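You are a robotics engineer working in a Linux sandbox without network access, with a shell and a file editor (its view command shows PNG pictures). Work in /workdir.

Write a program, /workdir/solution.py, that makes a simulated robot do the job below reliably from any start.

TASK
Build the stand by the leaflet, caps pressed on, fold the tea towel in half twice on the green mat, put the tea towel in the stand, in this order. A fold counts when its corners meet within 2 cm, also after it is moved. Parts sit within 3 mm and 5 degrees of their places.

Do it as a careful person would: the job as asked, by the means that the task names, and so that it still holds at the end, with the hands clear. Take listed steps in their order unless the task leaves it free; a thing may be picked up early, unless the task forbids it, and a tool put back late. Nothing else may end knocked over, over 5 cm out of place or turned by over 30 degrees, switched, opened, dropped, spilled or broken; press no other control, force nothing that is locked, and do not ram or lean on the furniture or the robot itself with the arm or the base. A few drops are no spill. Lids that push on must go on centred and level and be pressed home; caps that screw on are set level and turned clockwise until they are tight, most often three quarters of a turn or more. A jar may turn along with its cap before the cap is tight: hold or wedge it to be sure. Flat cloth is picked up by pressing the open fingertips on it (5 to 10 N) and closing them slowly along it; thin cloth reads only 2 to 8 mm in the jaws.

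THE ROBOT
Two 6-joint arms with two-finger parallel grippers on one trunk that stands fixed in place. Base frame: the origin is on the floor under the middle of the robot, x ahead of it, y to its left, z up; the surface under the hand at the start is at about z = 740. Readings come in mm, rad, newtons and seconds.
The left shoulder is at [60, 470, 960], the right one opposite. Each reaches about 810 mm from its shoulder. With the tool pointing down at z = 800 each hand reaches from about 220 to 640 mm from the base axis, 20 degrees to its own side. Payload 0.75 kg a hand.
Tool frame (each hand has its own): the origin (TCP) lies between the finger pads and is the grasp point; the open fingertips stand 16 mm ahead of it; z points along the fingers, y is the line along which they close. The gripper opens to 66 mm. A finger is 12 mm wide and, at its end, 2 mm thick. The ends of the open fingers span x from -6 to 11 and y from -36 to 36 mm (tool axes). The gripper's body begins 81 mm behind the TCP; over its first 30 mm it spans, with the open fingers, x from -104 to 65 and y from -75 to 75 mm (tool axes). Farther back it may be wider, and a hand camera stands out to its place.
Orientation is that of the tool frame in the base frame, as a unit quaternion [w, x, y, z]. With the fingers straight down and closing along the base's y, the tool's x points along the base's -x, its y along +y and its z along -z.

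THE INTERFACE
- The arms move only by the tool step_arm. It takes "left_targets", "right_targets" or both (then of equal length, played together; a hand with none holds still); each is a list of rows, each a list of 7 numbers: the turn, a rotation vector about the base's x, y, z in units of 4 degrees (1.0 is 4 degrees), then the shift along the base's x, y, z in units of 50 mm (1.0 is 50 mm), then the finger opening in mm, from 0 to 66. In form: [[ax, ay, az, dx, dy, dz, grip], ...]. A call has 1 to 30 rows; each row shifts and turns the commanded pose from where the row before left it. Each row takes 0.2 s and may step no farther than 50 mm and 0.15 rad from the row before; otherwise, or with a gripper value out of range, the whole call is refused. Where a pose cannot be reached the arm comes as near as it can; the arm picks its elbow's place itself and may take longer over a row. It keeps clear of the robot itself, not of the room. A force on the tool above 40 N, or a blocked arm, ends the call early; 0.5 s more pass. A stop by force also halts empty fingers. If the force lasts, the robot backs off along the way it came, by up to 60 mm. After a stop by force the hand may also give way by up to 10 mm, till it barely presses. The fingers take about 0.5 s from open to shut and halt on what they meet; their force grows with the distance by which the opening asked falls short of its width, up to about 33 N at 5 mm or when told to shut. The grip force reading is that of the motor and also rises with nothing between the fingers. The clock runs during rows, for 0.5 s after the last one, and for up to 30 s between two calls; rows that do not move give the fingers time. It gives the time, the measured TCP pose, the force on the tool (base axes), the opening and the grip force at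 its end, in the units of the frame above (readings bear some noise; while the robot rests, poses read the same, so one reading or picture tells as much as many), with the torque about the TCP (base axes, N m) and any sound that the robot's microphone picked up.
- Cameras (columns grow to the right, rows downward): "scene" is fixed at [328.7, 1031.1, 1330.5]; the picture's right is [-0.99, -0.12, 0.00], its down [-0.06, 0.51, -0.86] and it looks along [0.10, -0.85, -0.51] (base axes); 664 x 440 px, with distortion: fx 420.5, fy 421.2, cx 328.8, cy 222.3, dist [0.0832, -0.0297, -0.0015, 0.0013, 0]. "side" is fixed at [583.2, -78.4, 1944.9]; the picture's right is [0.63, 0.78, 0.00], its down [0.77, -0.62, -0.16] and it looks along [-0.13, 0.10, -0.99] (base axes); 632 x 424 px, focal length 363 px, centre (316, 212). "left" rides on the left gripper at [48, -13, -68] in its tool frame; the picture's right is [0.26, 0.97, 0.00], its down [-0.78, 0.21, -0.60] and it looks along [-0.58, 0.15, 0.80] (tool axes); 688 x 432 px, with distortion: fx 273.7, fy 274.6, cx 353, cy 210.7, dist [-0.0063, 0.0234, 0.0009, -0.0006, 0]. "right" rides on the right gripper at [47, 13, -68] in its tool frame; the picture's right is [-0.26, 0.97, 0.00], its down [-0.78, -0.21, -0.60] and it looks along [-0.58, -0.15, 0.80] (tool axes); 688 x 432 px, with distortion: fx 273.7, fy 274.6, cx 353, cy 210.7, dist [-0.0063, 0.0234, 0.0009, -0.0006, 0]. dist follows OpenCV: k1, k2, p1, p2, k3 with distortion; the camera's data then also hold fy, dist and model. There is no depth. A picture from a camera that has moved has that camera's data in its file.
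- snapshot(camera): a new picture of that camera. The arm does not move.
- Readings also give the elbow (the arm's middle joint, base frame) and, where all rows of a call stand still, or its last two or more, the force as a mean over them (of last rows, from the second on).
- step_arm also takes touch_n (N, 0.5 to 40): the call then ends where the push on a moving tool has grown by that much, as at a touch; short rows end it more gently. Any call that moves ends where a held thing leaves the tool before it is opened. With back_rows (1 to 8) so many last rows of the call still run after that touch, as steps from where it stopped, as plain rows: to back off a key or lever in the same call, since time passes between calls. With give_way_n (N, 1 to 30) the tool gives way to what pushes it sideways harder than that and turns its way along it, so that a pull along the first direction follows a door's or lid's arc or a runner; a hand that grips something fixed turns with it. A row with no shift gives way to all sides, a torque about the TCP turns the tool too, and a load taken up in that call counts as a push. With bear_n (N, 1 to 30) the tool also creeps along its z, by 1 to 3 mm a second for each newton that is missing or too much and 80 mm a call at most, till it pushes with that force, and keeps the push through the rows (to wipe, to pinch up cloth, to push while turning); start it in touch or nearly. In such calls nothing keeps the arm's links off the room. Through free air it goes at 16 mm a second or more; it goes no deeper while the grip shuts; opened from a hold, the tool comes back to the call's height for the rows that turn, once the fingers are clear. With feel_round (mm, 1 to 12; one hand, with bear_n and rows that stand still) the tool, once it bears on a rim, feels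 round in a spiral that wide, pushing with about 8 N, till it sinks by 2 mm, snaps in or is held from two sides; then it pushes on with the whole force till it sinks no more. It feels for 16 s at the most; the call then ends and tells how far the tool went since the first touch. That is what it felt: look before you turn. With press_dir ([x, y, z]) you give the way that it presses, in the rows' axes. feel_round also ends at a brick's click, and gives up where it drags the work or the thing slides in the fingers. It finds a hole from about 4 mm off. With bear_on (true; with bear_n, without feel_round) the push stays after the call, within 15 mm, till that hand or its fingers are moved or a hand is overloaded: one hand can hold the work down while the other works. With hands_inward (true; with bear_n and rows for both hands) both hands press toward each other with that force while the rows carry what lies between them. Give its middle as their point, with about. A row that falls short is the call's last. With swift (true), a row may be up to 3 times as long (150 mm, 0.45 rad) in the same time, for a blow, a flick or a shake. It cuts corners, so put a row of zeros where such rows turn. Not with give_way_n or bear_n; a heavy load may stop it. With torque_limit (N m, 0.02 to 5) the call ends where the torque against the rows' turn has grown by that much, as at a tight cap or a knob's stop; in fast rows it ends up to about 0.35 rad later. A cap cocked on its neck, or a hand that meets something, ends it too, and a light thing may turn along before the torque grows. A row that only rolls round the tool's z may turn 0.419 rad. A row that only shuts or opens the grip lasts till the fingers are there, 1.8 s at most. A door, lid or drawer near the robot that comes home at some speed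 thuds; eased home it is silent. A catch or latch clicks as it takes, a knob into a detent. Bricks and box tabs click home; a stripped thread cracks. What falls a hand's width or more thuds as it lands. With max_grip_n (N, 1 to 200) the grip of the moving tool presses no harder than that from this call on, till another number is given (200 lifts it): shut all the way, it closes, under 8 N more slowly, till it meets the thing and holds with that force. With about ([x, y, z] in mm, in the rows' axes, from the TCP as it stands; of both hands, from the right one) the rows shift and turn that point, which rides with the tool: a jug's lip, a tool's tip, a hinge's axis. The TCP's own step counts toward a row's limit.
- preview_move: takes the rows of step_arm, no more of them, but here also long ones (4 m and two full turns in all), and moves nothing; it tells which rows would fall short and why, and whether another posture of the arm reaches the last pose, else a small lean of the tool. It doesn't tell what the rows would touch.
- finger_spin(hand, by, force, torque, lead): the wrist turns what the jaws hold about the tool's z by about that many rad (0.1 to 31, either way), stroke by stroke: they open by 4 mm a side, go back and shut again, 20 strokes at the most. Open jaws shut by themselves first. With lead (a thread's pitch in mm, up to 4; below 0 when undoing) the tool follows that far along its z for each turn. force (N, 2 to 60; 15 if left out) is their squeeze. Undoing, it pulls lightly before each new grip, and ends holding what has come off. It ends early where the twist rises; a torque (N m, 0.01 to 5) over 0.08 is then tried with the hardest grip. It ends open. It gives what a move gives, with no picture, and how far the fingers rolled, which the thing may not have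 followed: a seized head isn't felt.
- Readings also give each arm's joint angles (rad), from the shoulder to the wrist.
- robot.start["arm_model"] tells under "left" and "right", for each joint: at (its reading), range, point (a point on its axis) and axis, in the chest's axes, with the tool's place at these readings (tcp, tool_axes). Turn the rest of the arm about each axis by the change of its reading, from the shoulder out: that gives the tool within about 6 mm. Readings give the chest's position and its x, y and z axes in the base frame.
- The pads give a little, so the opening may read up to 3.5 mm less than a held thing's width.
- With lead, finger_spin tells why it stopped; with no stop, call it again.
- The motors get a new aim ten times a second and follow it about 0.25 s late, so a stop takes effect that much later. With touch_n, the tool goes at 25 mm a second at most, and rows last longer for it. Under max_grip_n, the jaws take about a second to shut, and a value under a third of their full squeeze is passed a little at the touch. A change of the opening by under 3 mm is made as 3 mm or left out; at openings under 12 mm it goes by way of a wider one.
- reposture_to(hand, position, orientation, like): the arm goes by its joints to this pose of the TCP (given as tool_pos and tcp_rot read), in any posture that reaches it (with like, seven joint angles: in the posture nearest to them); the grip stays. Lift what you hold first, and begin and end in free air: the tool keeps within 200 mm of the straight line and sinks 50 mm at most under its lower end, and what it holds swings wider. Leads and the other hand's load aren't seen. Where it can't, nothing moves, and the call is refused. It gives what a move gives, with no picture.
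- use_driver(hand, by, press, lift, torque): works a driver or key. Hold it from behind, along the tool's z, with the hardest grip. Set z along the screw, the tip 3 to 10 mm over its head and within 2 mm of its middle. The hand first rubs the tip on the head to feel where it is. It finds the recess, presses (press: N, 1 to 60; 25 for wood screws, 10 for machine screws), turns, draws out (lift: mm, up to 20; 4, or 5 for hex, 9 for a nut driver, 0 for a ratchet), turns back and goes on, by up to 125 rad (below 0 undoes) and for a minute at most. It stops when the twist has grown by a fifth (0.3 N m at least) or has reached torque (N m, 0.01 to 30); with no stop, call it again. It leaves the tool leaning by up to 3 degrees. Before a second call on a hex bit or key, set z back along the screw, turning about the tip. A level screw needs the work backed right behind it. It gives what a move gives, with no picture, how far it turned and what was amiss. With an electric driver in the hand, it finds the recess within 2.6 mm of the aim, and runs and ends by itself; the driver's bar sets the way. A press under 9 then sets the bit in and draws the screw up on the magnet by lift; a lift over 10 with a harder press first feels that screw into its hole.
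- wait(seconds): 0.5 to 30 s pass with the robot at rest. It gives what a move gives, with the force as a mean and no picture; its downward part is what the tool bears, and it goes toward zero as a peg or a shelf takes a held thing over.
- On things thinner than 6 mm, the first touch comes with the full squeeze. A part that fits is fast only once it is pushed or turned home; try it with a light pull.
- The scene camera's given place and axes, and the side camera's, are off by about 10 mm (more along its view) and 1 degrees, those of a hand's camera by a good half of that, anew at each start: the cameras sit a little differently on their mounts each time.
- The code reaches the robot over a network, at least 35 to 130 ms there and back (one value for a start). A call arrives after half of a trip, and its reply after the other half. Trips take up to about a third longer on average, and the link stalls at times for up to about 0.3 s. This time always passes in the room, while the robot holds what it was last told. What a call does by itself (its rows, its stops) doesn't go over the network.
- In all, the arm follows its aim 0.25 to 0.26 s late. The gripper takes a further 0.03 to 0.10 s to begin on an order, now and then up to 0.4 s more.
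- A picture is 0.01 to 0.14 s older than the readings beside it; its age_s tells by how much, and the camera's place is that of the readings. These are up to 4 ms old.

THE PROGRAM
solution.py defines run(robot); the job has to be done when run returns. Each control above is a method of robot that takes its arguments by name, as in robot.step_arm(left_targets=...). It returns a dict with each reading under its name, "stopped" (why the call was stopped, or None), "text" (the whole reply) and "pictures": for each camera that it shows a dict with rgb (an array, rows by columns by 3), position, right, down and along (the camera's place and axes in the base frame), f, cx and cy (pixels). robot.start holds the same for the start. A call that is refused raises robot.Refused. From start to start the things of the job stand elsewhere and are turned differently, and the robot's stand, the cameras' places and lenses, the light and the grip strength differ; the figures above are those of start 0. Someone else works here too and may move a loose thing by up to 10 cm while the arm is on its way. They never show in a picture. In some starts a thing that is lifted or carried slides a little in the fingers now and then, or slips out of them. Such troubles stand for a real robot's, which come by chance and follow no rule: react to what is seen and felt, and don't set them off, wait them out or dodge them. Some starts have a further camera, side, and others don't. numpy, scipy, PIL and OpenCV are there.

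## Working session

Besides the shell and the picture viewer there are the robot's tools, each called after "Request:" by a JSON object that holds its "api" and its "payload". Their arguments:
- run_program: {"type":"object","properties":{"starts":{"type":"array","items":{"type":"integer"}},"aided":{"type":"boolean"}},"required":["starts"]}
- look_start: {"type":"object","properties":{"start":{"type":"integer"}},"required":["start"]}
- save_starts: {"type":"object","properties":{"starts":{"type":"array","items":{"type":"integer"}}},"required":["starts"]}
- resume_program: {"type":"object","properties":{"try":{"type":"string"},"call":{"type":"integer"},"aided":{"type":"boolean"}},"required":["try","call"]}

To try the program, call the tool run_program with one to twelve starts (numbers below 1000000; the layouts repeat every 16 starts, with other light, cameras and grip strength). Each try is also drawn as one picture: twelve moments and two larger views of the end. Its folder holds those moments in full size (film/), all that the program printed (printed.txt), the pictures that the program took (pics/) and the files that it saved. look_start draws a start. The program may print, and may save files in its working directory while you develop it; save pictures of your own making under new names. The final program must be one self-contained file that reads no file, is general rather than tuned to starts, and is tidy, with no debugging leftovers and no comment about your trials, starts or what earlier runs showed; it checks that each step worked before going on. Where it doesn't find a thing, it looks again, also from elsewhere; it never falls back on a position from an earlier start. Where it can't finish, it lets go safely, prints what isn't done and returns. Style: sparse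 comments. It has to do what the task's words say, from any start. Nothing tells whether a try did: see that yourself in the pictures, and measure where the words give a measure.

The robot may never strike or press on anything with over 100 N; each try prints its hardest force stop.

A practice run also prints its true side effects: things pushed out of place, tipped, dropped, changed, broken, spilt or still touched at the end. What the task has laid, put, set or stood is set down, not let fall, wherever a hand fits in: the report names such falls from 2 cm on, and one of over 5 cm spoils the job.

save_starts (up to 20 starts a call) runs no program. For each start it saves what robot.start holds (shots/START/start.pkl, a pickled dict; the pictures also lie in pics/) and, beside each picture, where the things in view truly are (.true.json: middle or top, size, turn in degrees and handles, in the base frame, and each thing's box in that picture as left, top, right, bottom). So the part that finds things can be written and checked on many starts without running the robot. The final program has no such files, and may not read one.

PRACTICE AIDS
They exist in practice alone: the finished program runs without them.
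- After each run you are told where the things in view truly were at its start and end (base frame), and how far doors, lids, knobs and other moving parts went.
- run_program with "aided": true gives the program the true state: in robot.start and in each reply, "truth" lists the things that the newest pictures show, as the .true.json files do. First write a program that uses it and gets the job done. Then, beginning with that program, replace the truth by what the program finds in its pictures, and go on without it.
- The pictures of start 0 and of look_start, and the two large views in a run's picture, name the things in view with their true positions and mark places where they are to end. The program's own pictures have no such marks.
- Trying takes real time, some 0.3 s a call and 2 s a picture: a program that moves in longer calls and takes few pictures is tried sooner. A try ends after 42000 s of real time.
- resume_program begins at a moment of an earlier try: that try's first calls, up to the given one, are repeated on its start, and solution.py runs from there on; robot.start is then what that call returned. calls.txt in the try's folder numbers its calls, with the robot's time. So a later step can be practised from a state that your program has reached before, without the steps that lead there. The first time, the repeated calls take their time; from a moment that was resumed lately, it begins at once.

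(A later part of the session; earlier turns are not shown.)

```bash
cd /workdir; grep -n "^DOWEL_X\|DOWEL_X,.*=\|FOLDED.*=" src/e_find.py | head -3; cat > dev/t172.py <<'E'
import sys,glob,re,json,numpy as np
for r in sys.argv[1:]:
  for d in sorted(glob.glob(f'/workdir/runs/{r}_*')):
    try: L=open(d+'/log.txt',errors='ignore').read().split('\n')
    except OSError: continue
    k=[i for i,l in enumerate(L) if re.match(r'PEEK \d+ stowed',l)]
    if not k: continue
    out=[];c0=None;last='';y=None;ins=''
    for l in L[k[0]:]:
        if l.startswith('OPEN'):
            a=np.radians(float(l.split(']')[1].split()[0])); y=np.array([-np.sin(a),np.cos(a),0]); s=float(l.split()[-1])
            p=np.r_[[float(v) for v in l.split('[')[1].split(']')[0].split()],0]+float(l.split()[-5])*y
        if l.startswith('JOG'): last+='J'
        if l.startswith('COMB'): last='E'
        if l.startswith('INSIDE'): last+='T'; v=[float(q) for q in l.split('[')[-1].strip(']').split()]; ins='<%d..%d>'%(min(v[::2]),max(v[::2]))
        if l.startswith('PEEK') and l.split()[2]=='jog':
            c=np.array(json.loads(re.search(r'\[\[.*?\]\]',l)[0]),float)
            out.append('%s%s m%d g%d s%d e%d D%d|'%(last,ins,0 if c0 is None else round((c-c0)[0]@y),round((c[0]-c[1])@y),s,round((p-c[0])@y),round(np.linalg.norm(c[:,None]-c[None],axis=-1).max()))); c0=c; last='';ins=''
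    print(d[-12:-9],d[-3:],' '.join(out[:12]))
E
python3 dev/t172.py 170; python3 dev/t172.py 160 162 163 164 165 166 167 | cut -c1-260
```

```text
7:DOWEL_X, DOWEL_Y, DOWEL, RED_TOP, WOOD_TOP = 130.0, 100.0, 3.95, 55.0, 67.0
10:MAT, TOWEL, FOLDED = np.array([[170.0, 240.0], [140.0, 200.0], [70.0, 100.0]])
170 378 TT<-86..116> m0 g19 s17 e-4 D22| J m3 g15 s12 e-4 D19| E m12 g10 s6 e-5 D15| E m11 g6 s5 e-4 D14| E m12 g-1 s0 e-1 D14|
170 380 TT<-83..117> m0 g21 s18 e8 D26| J m0 g24 s19 e8 D26| J m2 g20 s15 e8 D22| E m14 g12 s5 e5 D16| E m13 g6 s4 e9 D13| E m13 g1 s3 e11 D9|
170 381 TT<-89..119> m0 g22 s17 e-11 D28| J m0 g25 s18 e-10 D28| J m1 g19 s15 e-8 D22| E m13 g10 s7 e-8 D15| E m12 g5 s7 e-4 D11| E m12 g-2 s3 e-2 D9|
170 384 TT<-84..117> m0 g22 s17 e-4 D24| J m2 g15 s10 e-3 D20| E m11 g9 s3 e-6 D15| E m7 g7 s2 e-5 D14| E m9 g6 s3 e-4 D13|
170 385 TT<-87..116> m0 g23 s17 e4 D27| J m0 g25 s17 e4 D29| J m7 g21 s14 e4 D26| E m13 g11 s6 e5 D20| E m16 g5 s0 e1 D17|
170 386 TT<-85..122> m0 g17 s14 e3 D24| J m1 g22 s18 e3 D24| J m3 g15 s12 e3 D18| E m8 g6 s5 e6 D12| E m12 g4 s5 e6 D11| E m12 g-3 s6 e15 D15|
170 387 TTTT<-94..119> m0 g18 s14 e1 D22| J m0 g21 s15 e2 D24| E m7 g6 s2 e3 D13| E m9 g0 s2 e7 D12| E m12 g-1 s1 e6 D12|
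170 389 TT<-84..117> m0 g18 s14 e-2 D25| J m-1 g19 s16 e0 D21| E m14 g8 s3 e-2 D13| E m10 g3 s2 e1 D12| E m11 g-1 s1 e4 D12|
160 323 TT<-88..119> m0 g14 s9 e1 D26| J m1 g15 s12 e1 D18| E m10 g9 s5 e0 D14|
160 324 TTT<-92..112> m0 g8 s8 e1 D14| E m4 g-2 s-1 e4 D17|
160 327 TT<-87..119> m0 g18 s14 e2 D22| E m16 g11 s4 e-2 D15|
160 328 TT<-84..121> m0 g22 s19 e-7 D25| J m0 g11 s7 e-9 D16| E m12 g12 s6 e-10 D18| TT<-87..114> m-8 g12 s7 e-9 D18| E m15 g11 s6 e-9 D18|
160 331 TT<-87..118> m0 g25 s18 e3 D34| J m1 g25 s18 e3 D30| J m3 g20 s12 e3 D26| E m12 g12 s5 e2 D20|
160 334 TT<-82..122> m0 g26 s22 e-3 D31| J m1 g25 s22 e-2 D29| J m1 g16 s15 e-1 D22| J m7 g18 s14 e-4 D25| E m14 g11 s6 e-5 D19| TT<-90..111> m-18 g13 s9 e-3 D21| J m1 g15 s10 e-3 D21| E m13 g13 s8 e-5 D18| E m13 g10 s6 e-5 D16|
160 346 TT<-83..125> m0 g18 s15 e-3 D23| J m1 g19 s16 e-4 D23| J m4 g17 s12 e-5 D21| E m6 g11 s5 e-7 D16|
160 349 TT<-89..119> m0 g22 s17 e-10 D26| J m6 g20 s16 e-10 D23| J m9 g20 s15 e-11 D23| J m7 g19 s13 e-12 D22| TT<-96..107> m-9 g22 s16 e-12 D25| J m10 g18 s13 e-12 D21| TT<-89..113> m-15 g19 s14 e-12 D21| E m17 g9 s2 e-16 D17|
160 353 TT<-91..115> m0 g13 s9 e3 D19| J m1 g12 s8 e1 D16| E m18 g11 s5 e0 D14|
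160 368 TT<-86..119> m0 g22 s16 e-4 D25| J m3 g16 s11 e-4 D21| E m9 g11 s2 e-9 D15|
164 363 TT<-88..112> m0 g24 s15 e2 D46| TT<-85..115> m-1 g24 s16 e2 D31| J m-1 g16 s8 e4 D26| E m11 g8 s2 e3 D22|
165 365 TT<-84..119> m0 g23 s19 e-10 D27| J m0 g22 s18 e-10 D25| J m0 g18 s13 e-10 D22| E m10 g9 s3 e-13 D15|
165 366 TT<-84..117> m0 g19 s16 e-2 D28| J m1 g19 s16 e-2 D23| J m-1 g12 s9 e-2 D18| E m7 g8 s3 e-1 D17|
165 367 TT<-87..120> m0 g17 s12 e-4 D25| J m-1 g18 s13 e-2 D22| E m6 g9 s5 e-4 D13|
165 370 TT<-88..119> m0 g20 s17 e3 D24| J m-1 g20 s16 e2 D23| J m0 g13 s9 e4 D18| E m12 g10 s4 e1 D16|
165 372 TT<-88..120> m0 g24 s18 e-1 D31| J m0 g24 s18 e-1 D28| J m3 g19 s13 e0 D24| E m9 g12 s7 e-3 D16| TT<-88..113> m-7 g15 s9 e-2 D18| E m6 g13 s6 e-3 D19|
165 373 TT<-87..113> m0 g16 s14 e-2 D20| J m0 g17 s14 e-2 D18| E m13 g7 s4 e-2 D12|
165 374 TT<-85..117> m0 g13 s9 e1 D23| J m0 g13 s9 e0 D18| E m11 g6 s1 e-1 D12|
165 375 TT<-85..117> m0 g24 s14 e2 D31| E m16 g16 s7 e0 D26| TT<-89..114> m-14 g18 s8 e1 D27| E m12 g16 s5 e1 D25|
165 376 TT<-86..117> m0 g16 s11 e-9 D24| J m0 g16 s11 e-7 D20| E m16 g11 s7 e-8 D16| TT<-88..115> m-16 g12 s8 e-7 D16| E m9 g10 s5 e-9 D14|
165 377 TT<-89..115> m0 g30 s26 e8 D32| J m0 g21 s17 e9 D24| J m1 g12 s7 e7 D18| E m13 g11 s4 e6 D17|
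```

```bash
cd /workdir; grep -n -i "finger" src/c_shot.py | head; for d in runs/160_start334 runs/160_start328 runs/165_start37[256]; do echo $d; grep -a -A400 "stowed \[" $d/log.txt | grep -a "^JOG\|^OPEN\|drag\|STOP" | cut -c1-80 | tail -8; done
```

```text
7:FINGER = (np.array([[8.5, 0, 16.5], [8.5, 2.5, 16.5], [-6.5, 0, 16], [-34, 8, -46], [-30, 10, -80],
23:        self.clear = self.beside_fingers()
29:    def beside_fingers(self):
31:        for hull, side in itertools.product(FINGER, (-1, 1)):
runs/160_start334
   drag [-1.97 -0.47  0.  ]
JOG [2.14 0.56 0.76] -7.45 10.4
OPEN right [ 314.83 -318.06] 102.0 0.7 -1.0 ledge 4.0 short 8.5
   STOP stopped in row 9 (right hand): the held thing left the tool; the command
   drag [-4.75 -2.11  0.  ]
   drag [-4.62 -2.19  0.  ]
JOG [0.84 1.26 1.95] -7.44 8.7
OPEN right [ 301.76 -321.49] 102.0 0.73 -1.0 ledge 4.5 short 6.5
runs/160_start328
   drag [ 7.11 -0.53  0.  ]
   drag [ 2.72 -1.08  0.  ]
OPEN right [ 329.33 -366.26] 110.0 0.67 -1.0 ledge 5.0 short 7.5
   STOP stopped in row 9 (right hand): the held thing left the tool; the command
   drag [-2.55 -2.26  0.  ]
   drag [-2.48 -2.6   0.  ]
JOG [1.09 1.85 0.64] -12.4 7.6
OPEN right [ 316.62 -365.74] 110.0 0.73 2.0 ledge 4.5 short 6.5
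runs/165_start372
OPEN right [ 338.16 -246.43] 82.0 0.79 -1.0 ledge 3.5 short 7.5
   drag [10.44 -1.85  0.  ]
   drag [ 1.99 -1.83  0.  ]
OPEN right [ 344.   -252.54] 86.0 0.79 -2.0 ledge 2.0 short 9.5
   drag [-5.57 -0.03  0.  ]
   drag [-2.19  0.23  0.  ]
JOG [ 2.36 -0.21  1.42] 0.0 10.4
OPEN right [ 338.54 -250.05] 86.0 0.84 -2.0 ledge 3.0 short 6.5
runs/165_start375
OPEN right [ 327.84 -438.43] 110.0 0.65 -2.0 ledge 6.5 short 7.5
   drag [ 9.83 -0.48  0.  ]
   drag [ 2.1  -0.96  0.  ]
OPEN right [ 341.33 -436.31] 112.0 0.68 -2.0 ledge 3.5 short 8.5
   drag [-0.12 -1.21  0.  ]
   drag [-0.12 -1.21  0.  ]
JOG [ 0.11  1.28 -0.41] -17.37 11.2
OPEN right [ 330.38 -437.67] 112.0 0.62 -1.0 ledge 5.5 short 5.5
runs/165_start376
OPEN right [ 308.85 -374.07] 112.0 0.79 -1.0 ledge 6.5 short 7.5
   drag [ 9.16 -1.03  0.  ]
   drag [ 1.88 -1.5   0.  ]
OPEN right [ 324.2 -370.7] 112.0 0.77 -1.0 ledge 6.5 short 8.5
   drag [-1.99 -0.83  0.  ]
   drag [-1.99 -0.83  0.  ]
JOG [ 2.03  0.85 -0.56] -14.89 10.9
OPEN right [ 315.95 -373.22] 112.0 0.74 -2.0 ledge 7.0 short 5.5
```

```bash
cd /workdir; grep -n -B1 -A12 "^FINGER" src/c_shot.py | cut -c1-170; grep -n "def peek" -A22 dev/devtools.py; sed -n 88,100p dev/lib.py
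```

```text
6-CREAM = np.array([1.04, 1.0, 0.89])
7:FINGER = (np.array([[8.5, 0, 16.5], [8.5, 2.5, 16.5], [-6.5, 0, 16], [-34, 8, -46], [-30, 10, -80],
8-                    [20, 24, -36], [16, 11, -21], [10, 60, -70]]),
9-          np.array([[17, 18, -29], [17, 45, -33], [14, 75, -44], [20, 10, -62], [10, 60, -70]]))
10-
11-
12-class Shot:
13-    """A picture of a hand camera, with the camera's calibrated pose."""
14-
15-    def __init__(self, picture, arm):
16-        self.arm, self.opening = arm, arm.opening
17-        self.rgb = np.ascontiguousarray(picture['rgb'])
18-        self.lens = np.array([[picture['f'], 0, picture['cx']], [0, picture.get('fy', picture['f']), picture['cy']], [0, 0, 1]])
19-        self.dist = np.array(picture.get('dist', np.zeros(5)), float)
5:def peek(rig, tag, cams=('scene',)):
6-    cams = ([rig.watcher] if getattr(rig, 'watcher', None) else []) + list(cams)
7-    for c in cams:
8-        r = rig.robot.snapshot(camera=c); rig.calls += 1
9-        keep('peek', tag, c, packed(r['pictures'][c]['rgb']))
10-    rig.truth = r.get('truth')
11-    for t in rig.truth or []:
12-        if t['name'] == 'tea towel':
13-            c = np.array(t['own_corners'])
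14-            f = lambda v: str(np.round(v).astype(int).tolist()).replace(' ', '')
15-            say('PEEK', rig.calls, tag, f(c), 'gaps', f(c[3] - c[0]), f(c[2] - c[1]), *(['second', f(c[0] - c[1]), f(c[3] - c[2]), 'worst', round(max(norm(a - b) for a in c for b in c))] if norm(c[0] - c[1]) < 100 else []))
16-            return np.array(t['own_corners'])
17-
18-def run_number():
19-    import os
20-    return int(os.path.basename(os.getcwd()).split('_')[0])
21-
22-def start_number():
23-    import os
24-    return int(os.path.basename(os.getcwd()).split('start')[1].split('_')[0])
25-
26-def checkpoint(job, tag):
27-    state = {k: v for k, v in vars(job).items() if k not in ('robot', 'reply', 'left', 'right', 'arms', 'built', 'slats', 'truth')}
def towel_of(s):
    for t in s.truth or []:
        if t['name']=='tea towel': return np.array(t['own_corners'])
def raw_records(r):
    with open(rundir(r)+'/log.pkl','rb') as f:
        while True:
            try: yield pickle.load(f)
            except Exception: return
def shot_of(e):
    global _S0
    _S0=_S0 or start(0)
    _,n,t,h,pic,err,mount,op,truth=e
    pic=dict(pic); pic['rgb']=pic['rgb'] if pic['rgb'].ndim==3 else cv2.imdecode(pic['rgb'],1)[...,::-1].copy()
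```

```bash
cd /workdir; python3 - <<'E'
exec(open('dev/ed.py').read())
import inspect; print(open('dev/ed.py').read()[:400])
E
```

```text
def sub(fn, *pairs):
    s=open(fn).read()
    for a,b in pairs:
        assert s.count(a)==1, (fn, a, s.count(a))
        s=s.replace(a,b)
    open(fn,'w').write(s)
def between(fn, a, b, new):
    s=open(fn).read(); i=s.index(a); j=len(s) if b is None else s.index(b,i+1)
    open(fn,'w').write(s[:i]+new+s[j:])
```

```bash
cd /workdir; python3 - <<'E'
exec(open('dev/ed.py').read())
sub('src/h_towel.py',
('''"""Brings the folded towel's top layer up to the edges of those under it; returns how short its end still is."""''',
 '''"""Brings the folded towel's top layer up to the edges of those under it; returns how short its end and side are."""'''),
('''        for allowed in (5, 7.5, 11.5):
            if short > allowed and room()['end']:
                self.jog(arm, corner, min(short, 15) + (9 if stowed else 7), 4)
                if stowed:
                    peek(self, 'uncombed')  #dev
                    self.comb(arm, corner)
                corner''','''        for allowed in (1, 9) if stowed else (5, 7.5, 11.5):
            if short > allowed and room()['end']:
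                if stowed:
                    self.jog(arm, corner, 15 + 0.8 * min(short, 15), 5.3, 14, 10)
                    peek(self, 'uncombed')  #dev
                    self.comb(arm, corner)
                else:
                    self.jog(arm, corner, 7 + min(short, 15), 4)
                corner'''),
('''        return short

    def drag''','''        return short, ledge

    def drag'''),
('def jog(self, arm, corner, travel, layers):','def jog(self, arm, corner, travel, layers, gap=10, force=8):'),
('np.linspace(10 + travel, 10, 9)','np.linspace(gap + travel, gap, 9)'),
('''push={arm: -8 * UP})
        self.drag(arm, poses[1:] + poses[-1:], 8, 0,''','''push={arm: -force * UP})
        self.drag(arm, poses[1:] + poses[-1:], force, 0,'''),
('''        for _ in range(2):
            self.tidy()
            if self.even_out(self.right) < 6:
                break''','''        for allowed in (1.5, 5, 7):
            self.tidy()
            short, ledge = self.even_out(self.right)
            if short < allowed and ledge < 7.5:
                break'''),
('''        if share < 0.3:
            raise Trouble('the towel does not lie in the stand')''','''        if share < 0.4:
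            raise Trouble('the towel does not lie in the stand')'''))
sub('src/f_hand.py',
('''            if left > 1.2:
                self.sink(arm, [raised(arm.goal, -min(left - 0.3, 7))], arm.aim - arm.reading_for(arm.goal), 4.0)
''','''            if left < 1.2 or self.sink(arm, [raised(arm.goal, -min(left - 0.3, 7))], arm.aim - arm.reading_for(arm.goal), 4.0):
                break

    def set_down(self, arm, pose, wider=14.0):
        """A part that has slid in the jaws meets the surface early, which may stop the move."""
        try:
            self.lower(arm, pose)
        except Trouble:
            if arm.opening < 4:
                raise
        self.let_go(arm, wider)
'''),
('''            if arm.taken is not None and self.jaws(arm, 0) > 4:
                self.travel(arm, raised(arm.taken, 20))
                self.lower(arm, arm.taken)
''','''            taken, arm.taken = arm.taken, None
            if taken is not None and self.jaws(arm, 0) > 4:
                self.travel(arm, raised(taken, 20))
                self.set_down(arm, taken)
'''))
sub('src/g_build.py',('''        self.lower(arm, tool)
        self.let_go(arm, wider)
''','''        self.set_down(arm, tool, wider)
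'''))
sub('src/i_run.py',('''                self.attempt(self.free_hands)
''','''                for _ in range(3):
                    if self.attempt(self.free_hands) is None:
                        break
'''))
E
grep -n "self.lower(\|self.put(" src/*.py | cut -c1-150; grep -n "def add_cap" -B75 -A45 src/g_build.py | grep -v "#dev" | cut -d- -f2- | sed -n 1,125p; sed -n 1,400p runs/168_start381/calls.txt | grep -c reposture; cat runs/168_start381/printed.txt
```

```text
src/f_hand.py:72:        self.lower(arm, pose)
src/f_hand.py:87:            self.lower(arm, pose)
src/g_build.py:211:        self.put(arm, held, place, CARRY[arm.name], *[clear_of_leaflet] * (arm is self.left))
src/g_build.py:228:            self.put(arm, held, spot, height, *(frame(gate, tool[:3, :3]) for tool in (arm.goal, spot @ inverse(held))))
src/g_build.py:264:                self.put(arm, held, self.board, CARRY['right'] + 25)
src/g_build.py:301:        self.put(left, inverse(grip), self.board, CARRY['left'])
src/g_build.py:454:                self.put(self.right, held, self.right.taken @ held, CARRY['right'])
src/g_build.py:516:        self.put(arm, held, place, CARRY[arm.name] + 5, tool_pose(at_height(nearer, CARRY[arm.name] + 20), heading), wider=24)
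        self.rest(arm)
        return spot

    def over_dowel(self, seat, held):
        """The top of that seat's dowel, and the tool's pose in which the held cap stands on it."""
        arm = self.right
        for again in (False, True):
            if again:
                self.measure_stand()
            top = apply(self.stand, at_height(seat, RED_TOP))
            heading = arm.natural_heading(top)
            shot = self.look(arm, top, heading, 125, 14, 10)
            stub, overlap = match(STUB, frame(top), [shot], [red_near(shot, top - 5 * UP, 12)], [2, 2, 0, 0])
            if overlap > 0.7:
                break
        cap, covers = held_cap(shot, held)
        if overlap < 0.7 or covers < 0.8 or norm((cap - shot.tool @ held)[:2, 3]) > 5:
            raise Trouble('a cap or its dowel is not where it was')
        place = frame(stub[:3, 3] + CAP_HEIGHT / 2 * UP, rz(heading - arm.side * CAMERA_TURN))
        return stub[:3, 3], place @ inverse(cap) @ shot.tool

    def set_cap(self, seat):
        """Fetches a cap and feels it onto its dowel. It is only let go once it has sunk, and not beside the dowel."""
        arm = self.right
        held = self.take_upright_cap(arm, self.upright_cap(arm, self.pass_cap()))
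        self.lift_inward(arm)
        for _ in range(3):
            top, aim = self.over_dowel(seat, held)
            self.move(arm, raised(aim, 22))
            bias = self.home_in(arm, raised(aim, 5), within=0.5)
            self.sink(arm, [raised(arm.goal, -4)], bias, 1.0)
            self.send({arm: [arm.aim] * 10}, bear_n=8, press_dir=[0, 0, -1])
            # With the cap already on the dowel, feeling round would drag the stand.
            if (arm.pose - aim)[2, 3] > -4.5:
                self.send({arm: [arm.aim] * 3}, bear_n=8, feel_round=4, press_dir=[0, 0, -1])
            cap, covers = held_cap(self.shoot(arm), held)
            sunk = (arm.pose - aim)[2, 3] < -4 and (np.abs(cap[:3, 3] - top) < [6, 6, 4.5]).all() and covers > 0.75
            if sunk or self.snaps > len(self.capped):
                self.let_go(arm, 24)
                self.measure_stand()
                return
            self.move(arm, raised(arm.goal, 40), speed=60)
            self.resync(arm, arm.goal)
        raise Trouble('a cap does not go on its dowel')

    def cap_sits(self, seat):
        """Whether there is a cap on that seat's dowel. A cocked one is squeezed upright, across the way that it was held."""
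        arm, place = self.right, apply(self.stand, seat)
        try:
            pose, overlap = self.measure_cap(arm, place, 0.6)
        except Trouble:
            return False
        if norm(pose[:3, 3] - place) > 18:
            return False
        if overlap < 0.86 and self.snaps == len(self.capped):
            self.grasp(arm, tool_pose(place + TIP * UP, arm.natural_heading(place) + np.pi / 2), 50)
            self.let_go(arm)
        return True

    def press_cap(self, seat):
        arm, head = self.right, apply(self.stand, seat + CAP_HEIGHT / 2 * UP)
        above = tool_pose(head + (TIP + 3) * UP, arm.natural_heading(head))
        self.travel(arm, raised(above, 40), raised(above, 14), opening=0)
        self.settle(arm, within=1.5, tries=3)
        self.follow({arm: [above]}, speed=30)
        self.press(arm, [5, 8, 12, 16, 20, 25, 30] if self.snaps == len(self.capped) else [], 0)
        self.move(arm, raised(arm.pose, 40), speed=60)
        self.jaws(arm, OPEN)

628:    def add_cap(self, count):
        """Puts on the cap that comes after so many others. Each snaps once as it goes home."""
        seat = CAP_SEATS[count]
        if len(self.capped) == count:
            if not (self.troubled and self.cap_sits(seat)):
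                self.set_cap(seat)
                if not self.cap_sits(seat):
                    raise Trouble('a cap did not stay on its dowel')
            if self.snaps == count:
                self.press_cap(seat)
            if self.snaps == count:
                raise Trouble('a cap is not home')
            self.capped.append(seat)
        self.measure_stand()
22
```

```bash
cd /workdir; python3 - <<'E'
exec(open('dev/ed.py').read())
sub('src/f_hand.py',('''        except Trouble:
            if arm.opening < 4:
                raise
''','''        except Trouble as trouble:
            if 'force' not in str(trouble):
                raise
'''))
E
python3 dev/build.py final && python3 dev/unused.py; awk 'length>130' solution.py | wc -l; python3 -c "import solution"; diff dev/solution_168.py solution.py; cp solution.py dev/solution_171.py; rm -rf dev/src_171; cp -r src dev/src_171; ls runs | grep -c "start\(39[0-9]\|416\|417\)$"
```

```text
attrs never read set()
self attrs never set {'level'}
unknown set()
default never overridden hidden margin
2534 lines; >130: 0 >140: 0
0
1317,1318c1317,1327
<             if left > 1.2:
<                 self.sink(arm, [raised(arm.goal, -min(left - 0.3, 7))], arm.aim - arm.reading_for(arm.goal), 4.0)
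---
>             if left < 1.2 or self.sink(arm, [raised(arm.goal, -min(left - 0.3, 7))], arm.aim - arm.reading_for(arm.goal), 4.0):
>                 break
> 
>     def set_down(self, arm, pose, wider=14.0):
>         """A part that has slid in the jaws meets the surface early, which may stop the move."""
>         try:
>             self.lower(arm, pose)
>         except Trouble as trouble:
>             if 'force' not in str(trouble):
>                 raise
>         self.let_go(arm, wider)
1340,1342c1349,1352
<             if arm.taken is not None and self.jaws(arm, 0) > 4:
<                 self.travel(arm, raised(arm.taken, 20))
<                 self.lower(arm, arm.taken)
---
>             taken, arm.taken = arm.taken, None
>             if taken is not None and self.jaws(arm, 0) > 4:
>                 self.travel(arm, raised(taken, 20))
>                 self.set_down(arm, taken)
1572,1573c1582
<         self.lower(arm, tool)
<         self.let_go(arm, wider)
---
>         self.set_down(arm, tool, wider)
2323c2332
<         """Brings the folded towel's top layer up to the edges of those under it; returns how short its end still is."""
---
>         """Brings the folded towel's top layer up to the edges of those under it; returns how short its end and side are."""
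2340c2349
<         for allowed in (5, 7.5, 11.5):
---
>         for allowed in (1, 9) if stowed else (5, 7.5, 11.5):
2342d2350
<                 self.jog(arm, corner, min(short, 15) + (9 if stowed else 7), 4)
2343a2352
>                     self.jog(arm, corner, 15 + 0.8 * min(short, 15), 5.3, 14, 10)
2344a2354,2355
>                 else:
>                     self.jog(arm, corner, 7 + min(short, 15), 4)
2348c2359
<         return short
---
>         return short, ledge
2359c2370
<     def jog(self, arm, corner, travel, layers):
---
>     def jog(self, arm, corner, travel, layers, gap=10, force=8):
2362c2373
<         widths = np.linspace(10 + travel, 10, 9)
---
>         widths = np.linspace(gap + travel, gap, 9)
2370,2371c2381,2382
<         self.move_together({arm: poses[:1] * 3}, speed=0, push={arm: -8 * UP})
<         self.drag(arm, poses[1:] + poses[-1:], 8, 0, grips={arm: widths[-1]})
---
>         self.move_together({arm: poses[:1] * 3}, speed=0, push={arm: -force * UP})
>         self.drag(arm, poses[1:] + poses[-1:], force, 0, grips={arm: widths[-1]})
2458c2469
<         if share < 0.3:
---
>         if share < 0.4:
2474c2485
<         for _ in range(2):
---
>         for allowed in (1.5, 5, 7):
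2476c2487,2488
<             if self.even_out(self.right) < 6:
---
>             short, ledge = self.even_out(self.right)
>             if short < allowed and ledge < 7.5:
2511c2523,2525
<                 self.attempt(self.free_hands)
---
>                 for _ in range(3):
>                     if self.attempt(self.free_hands) is None:
>                         break
0
```

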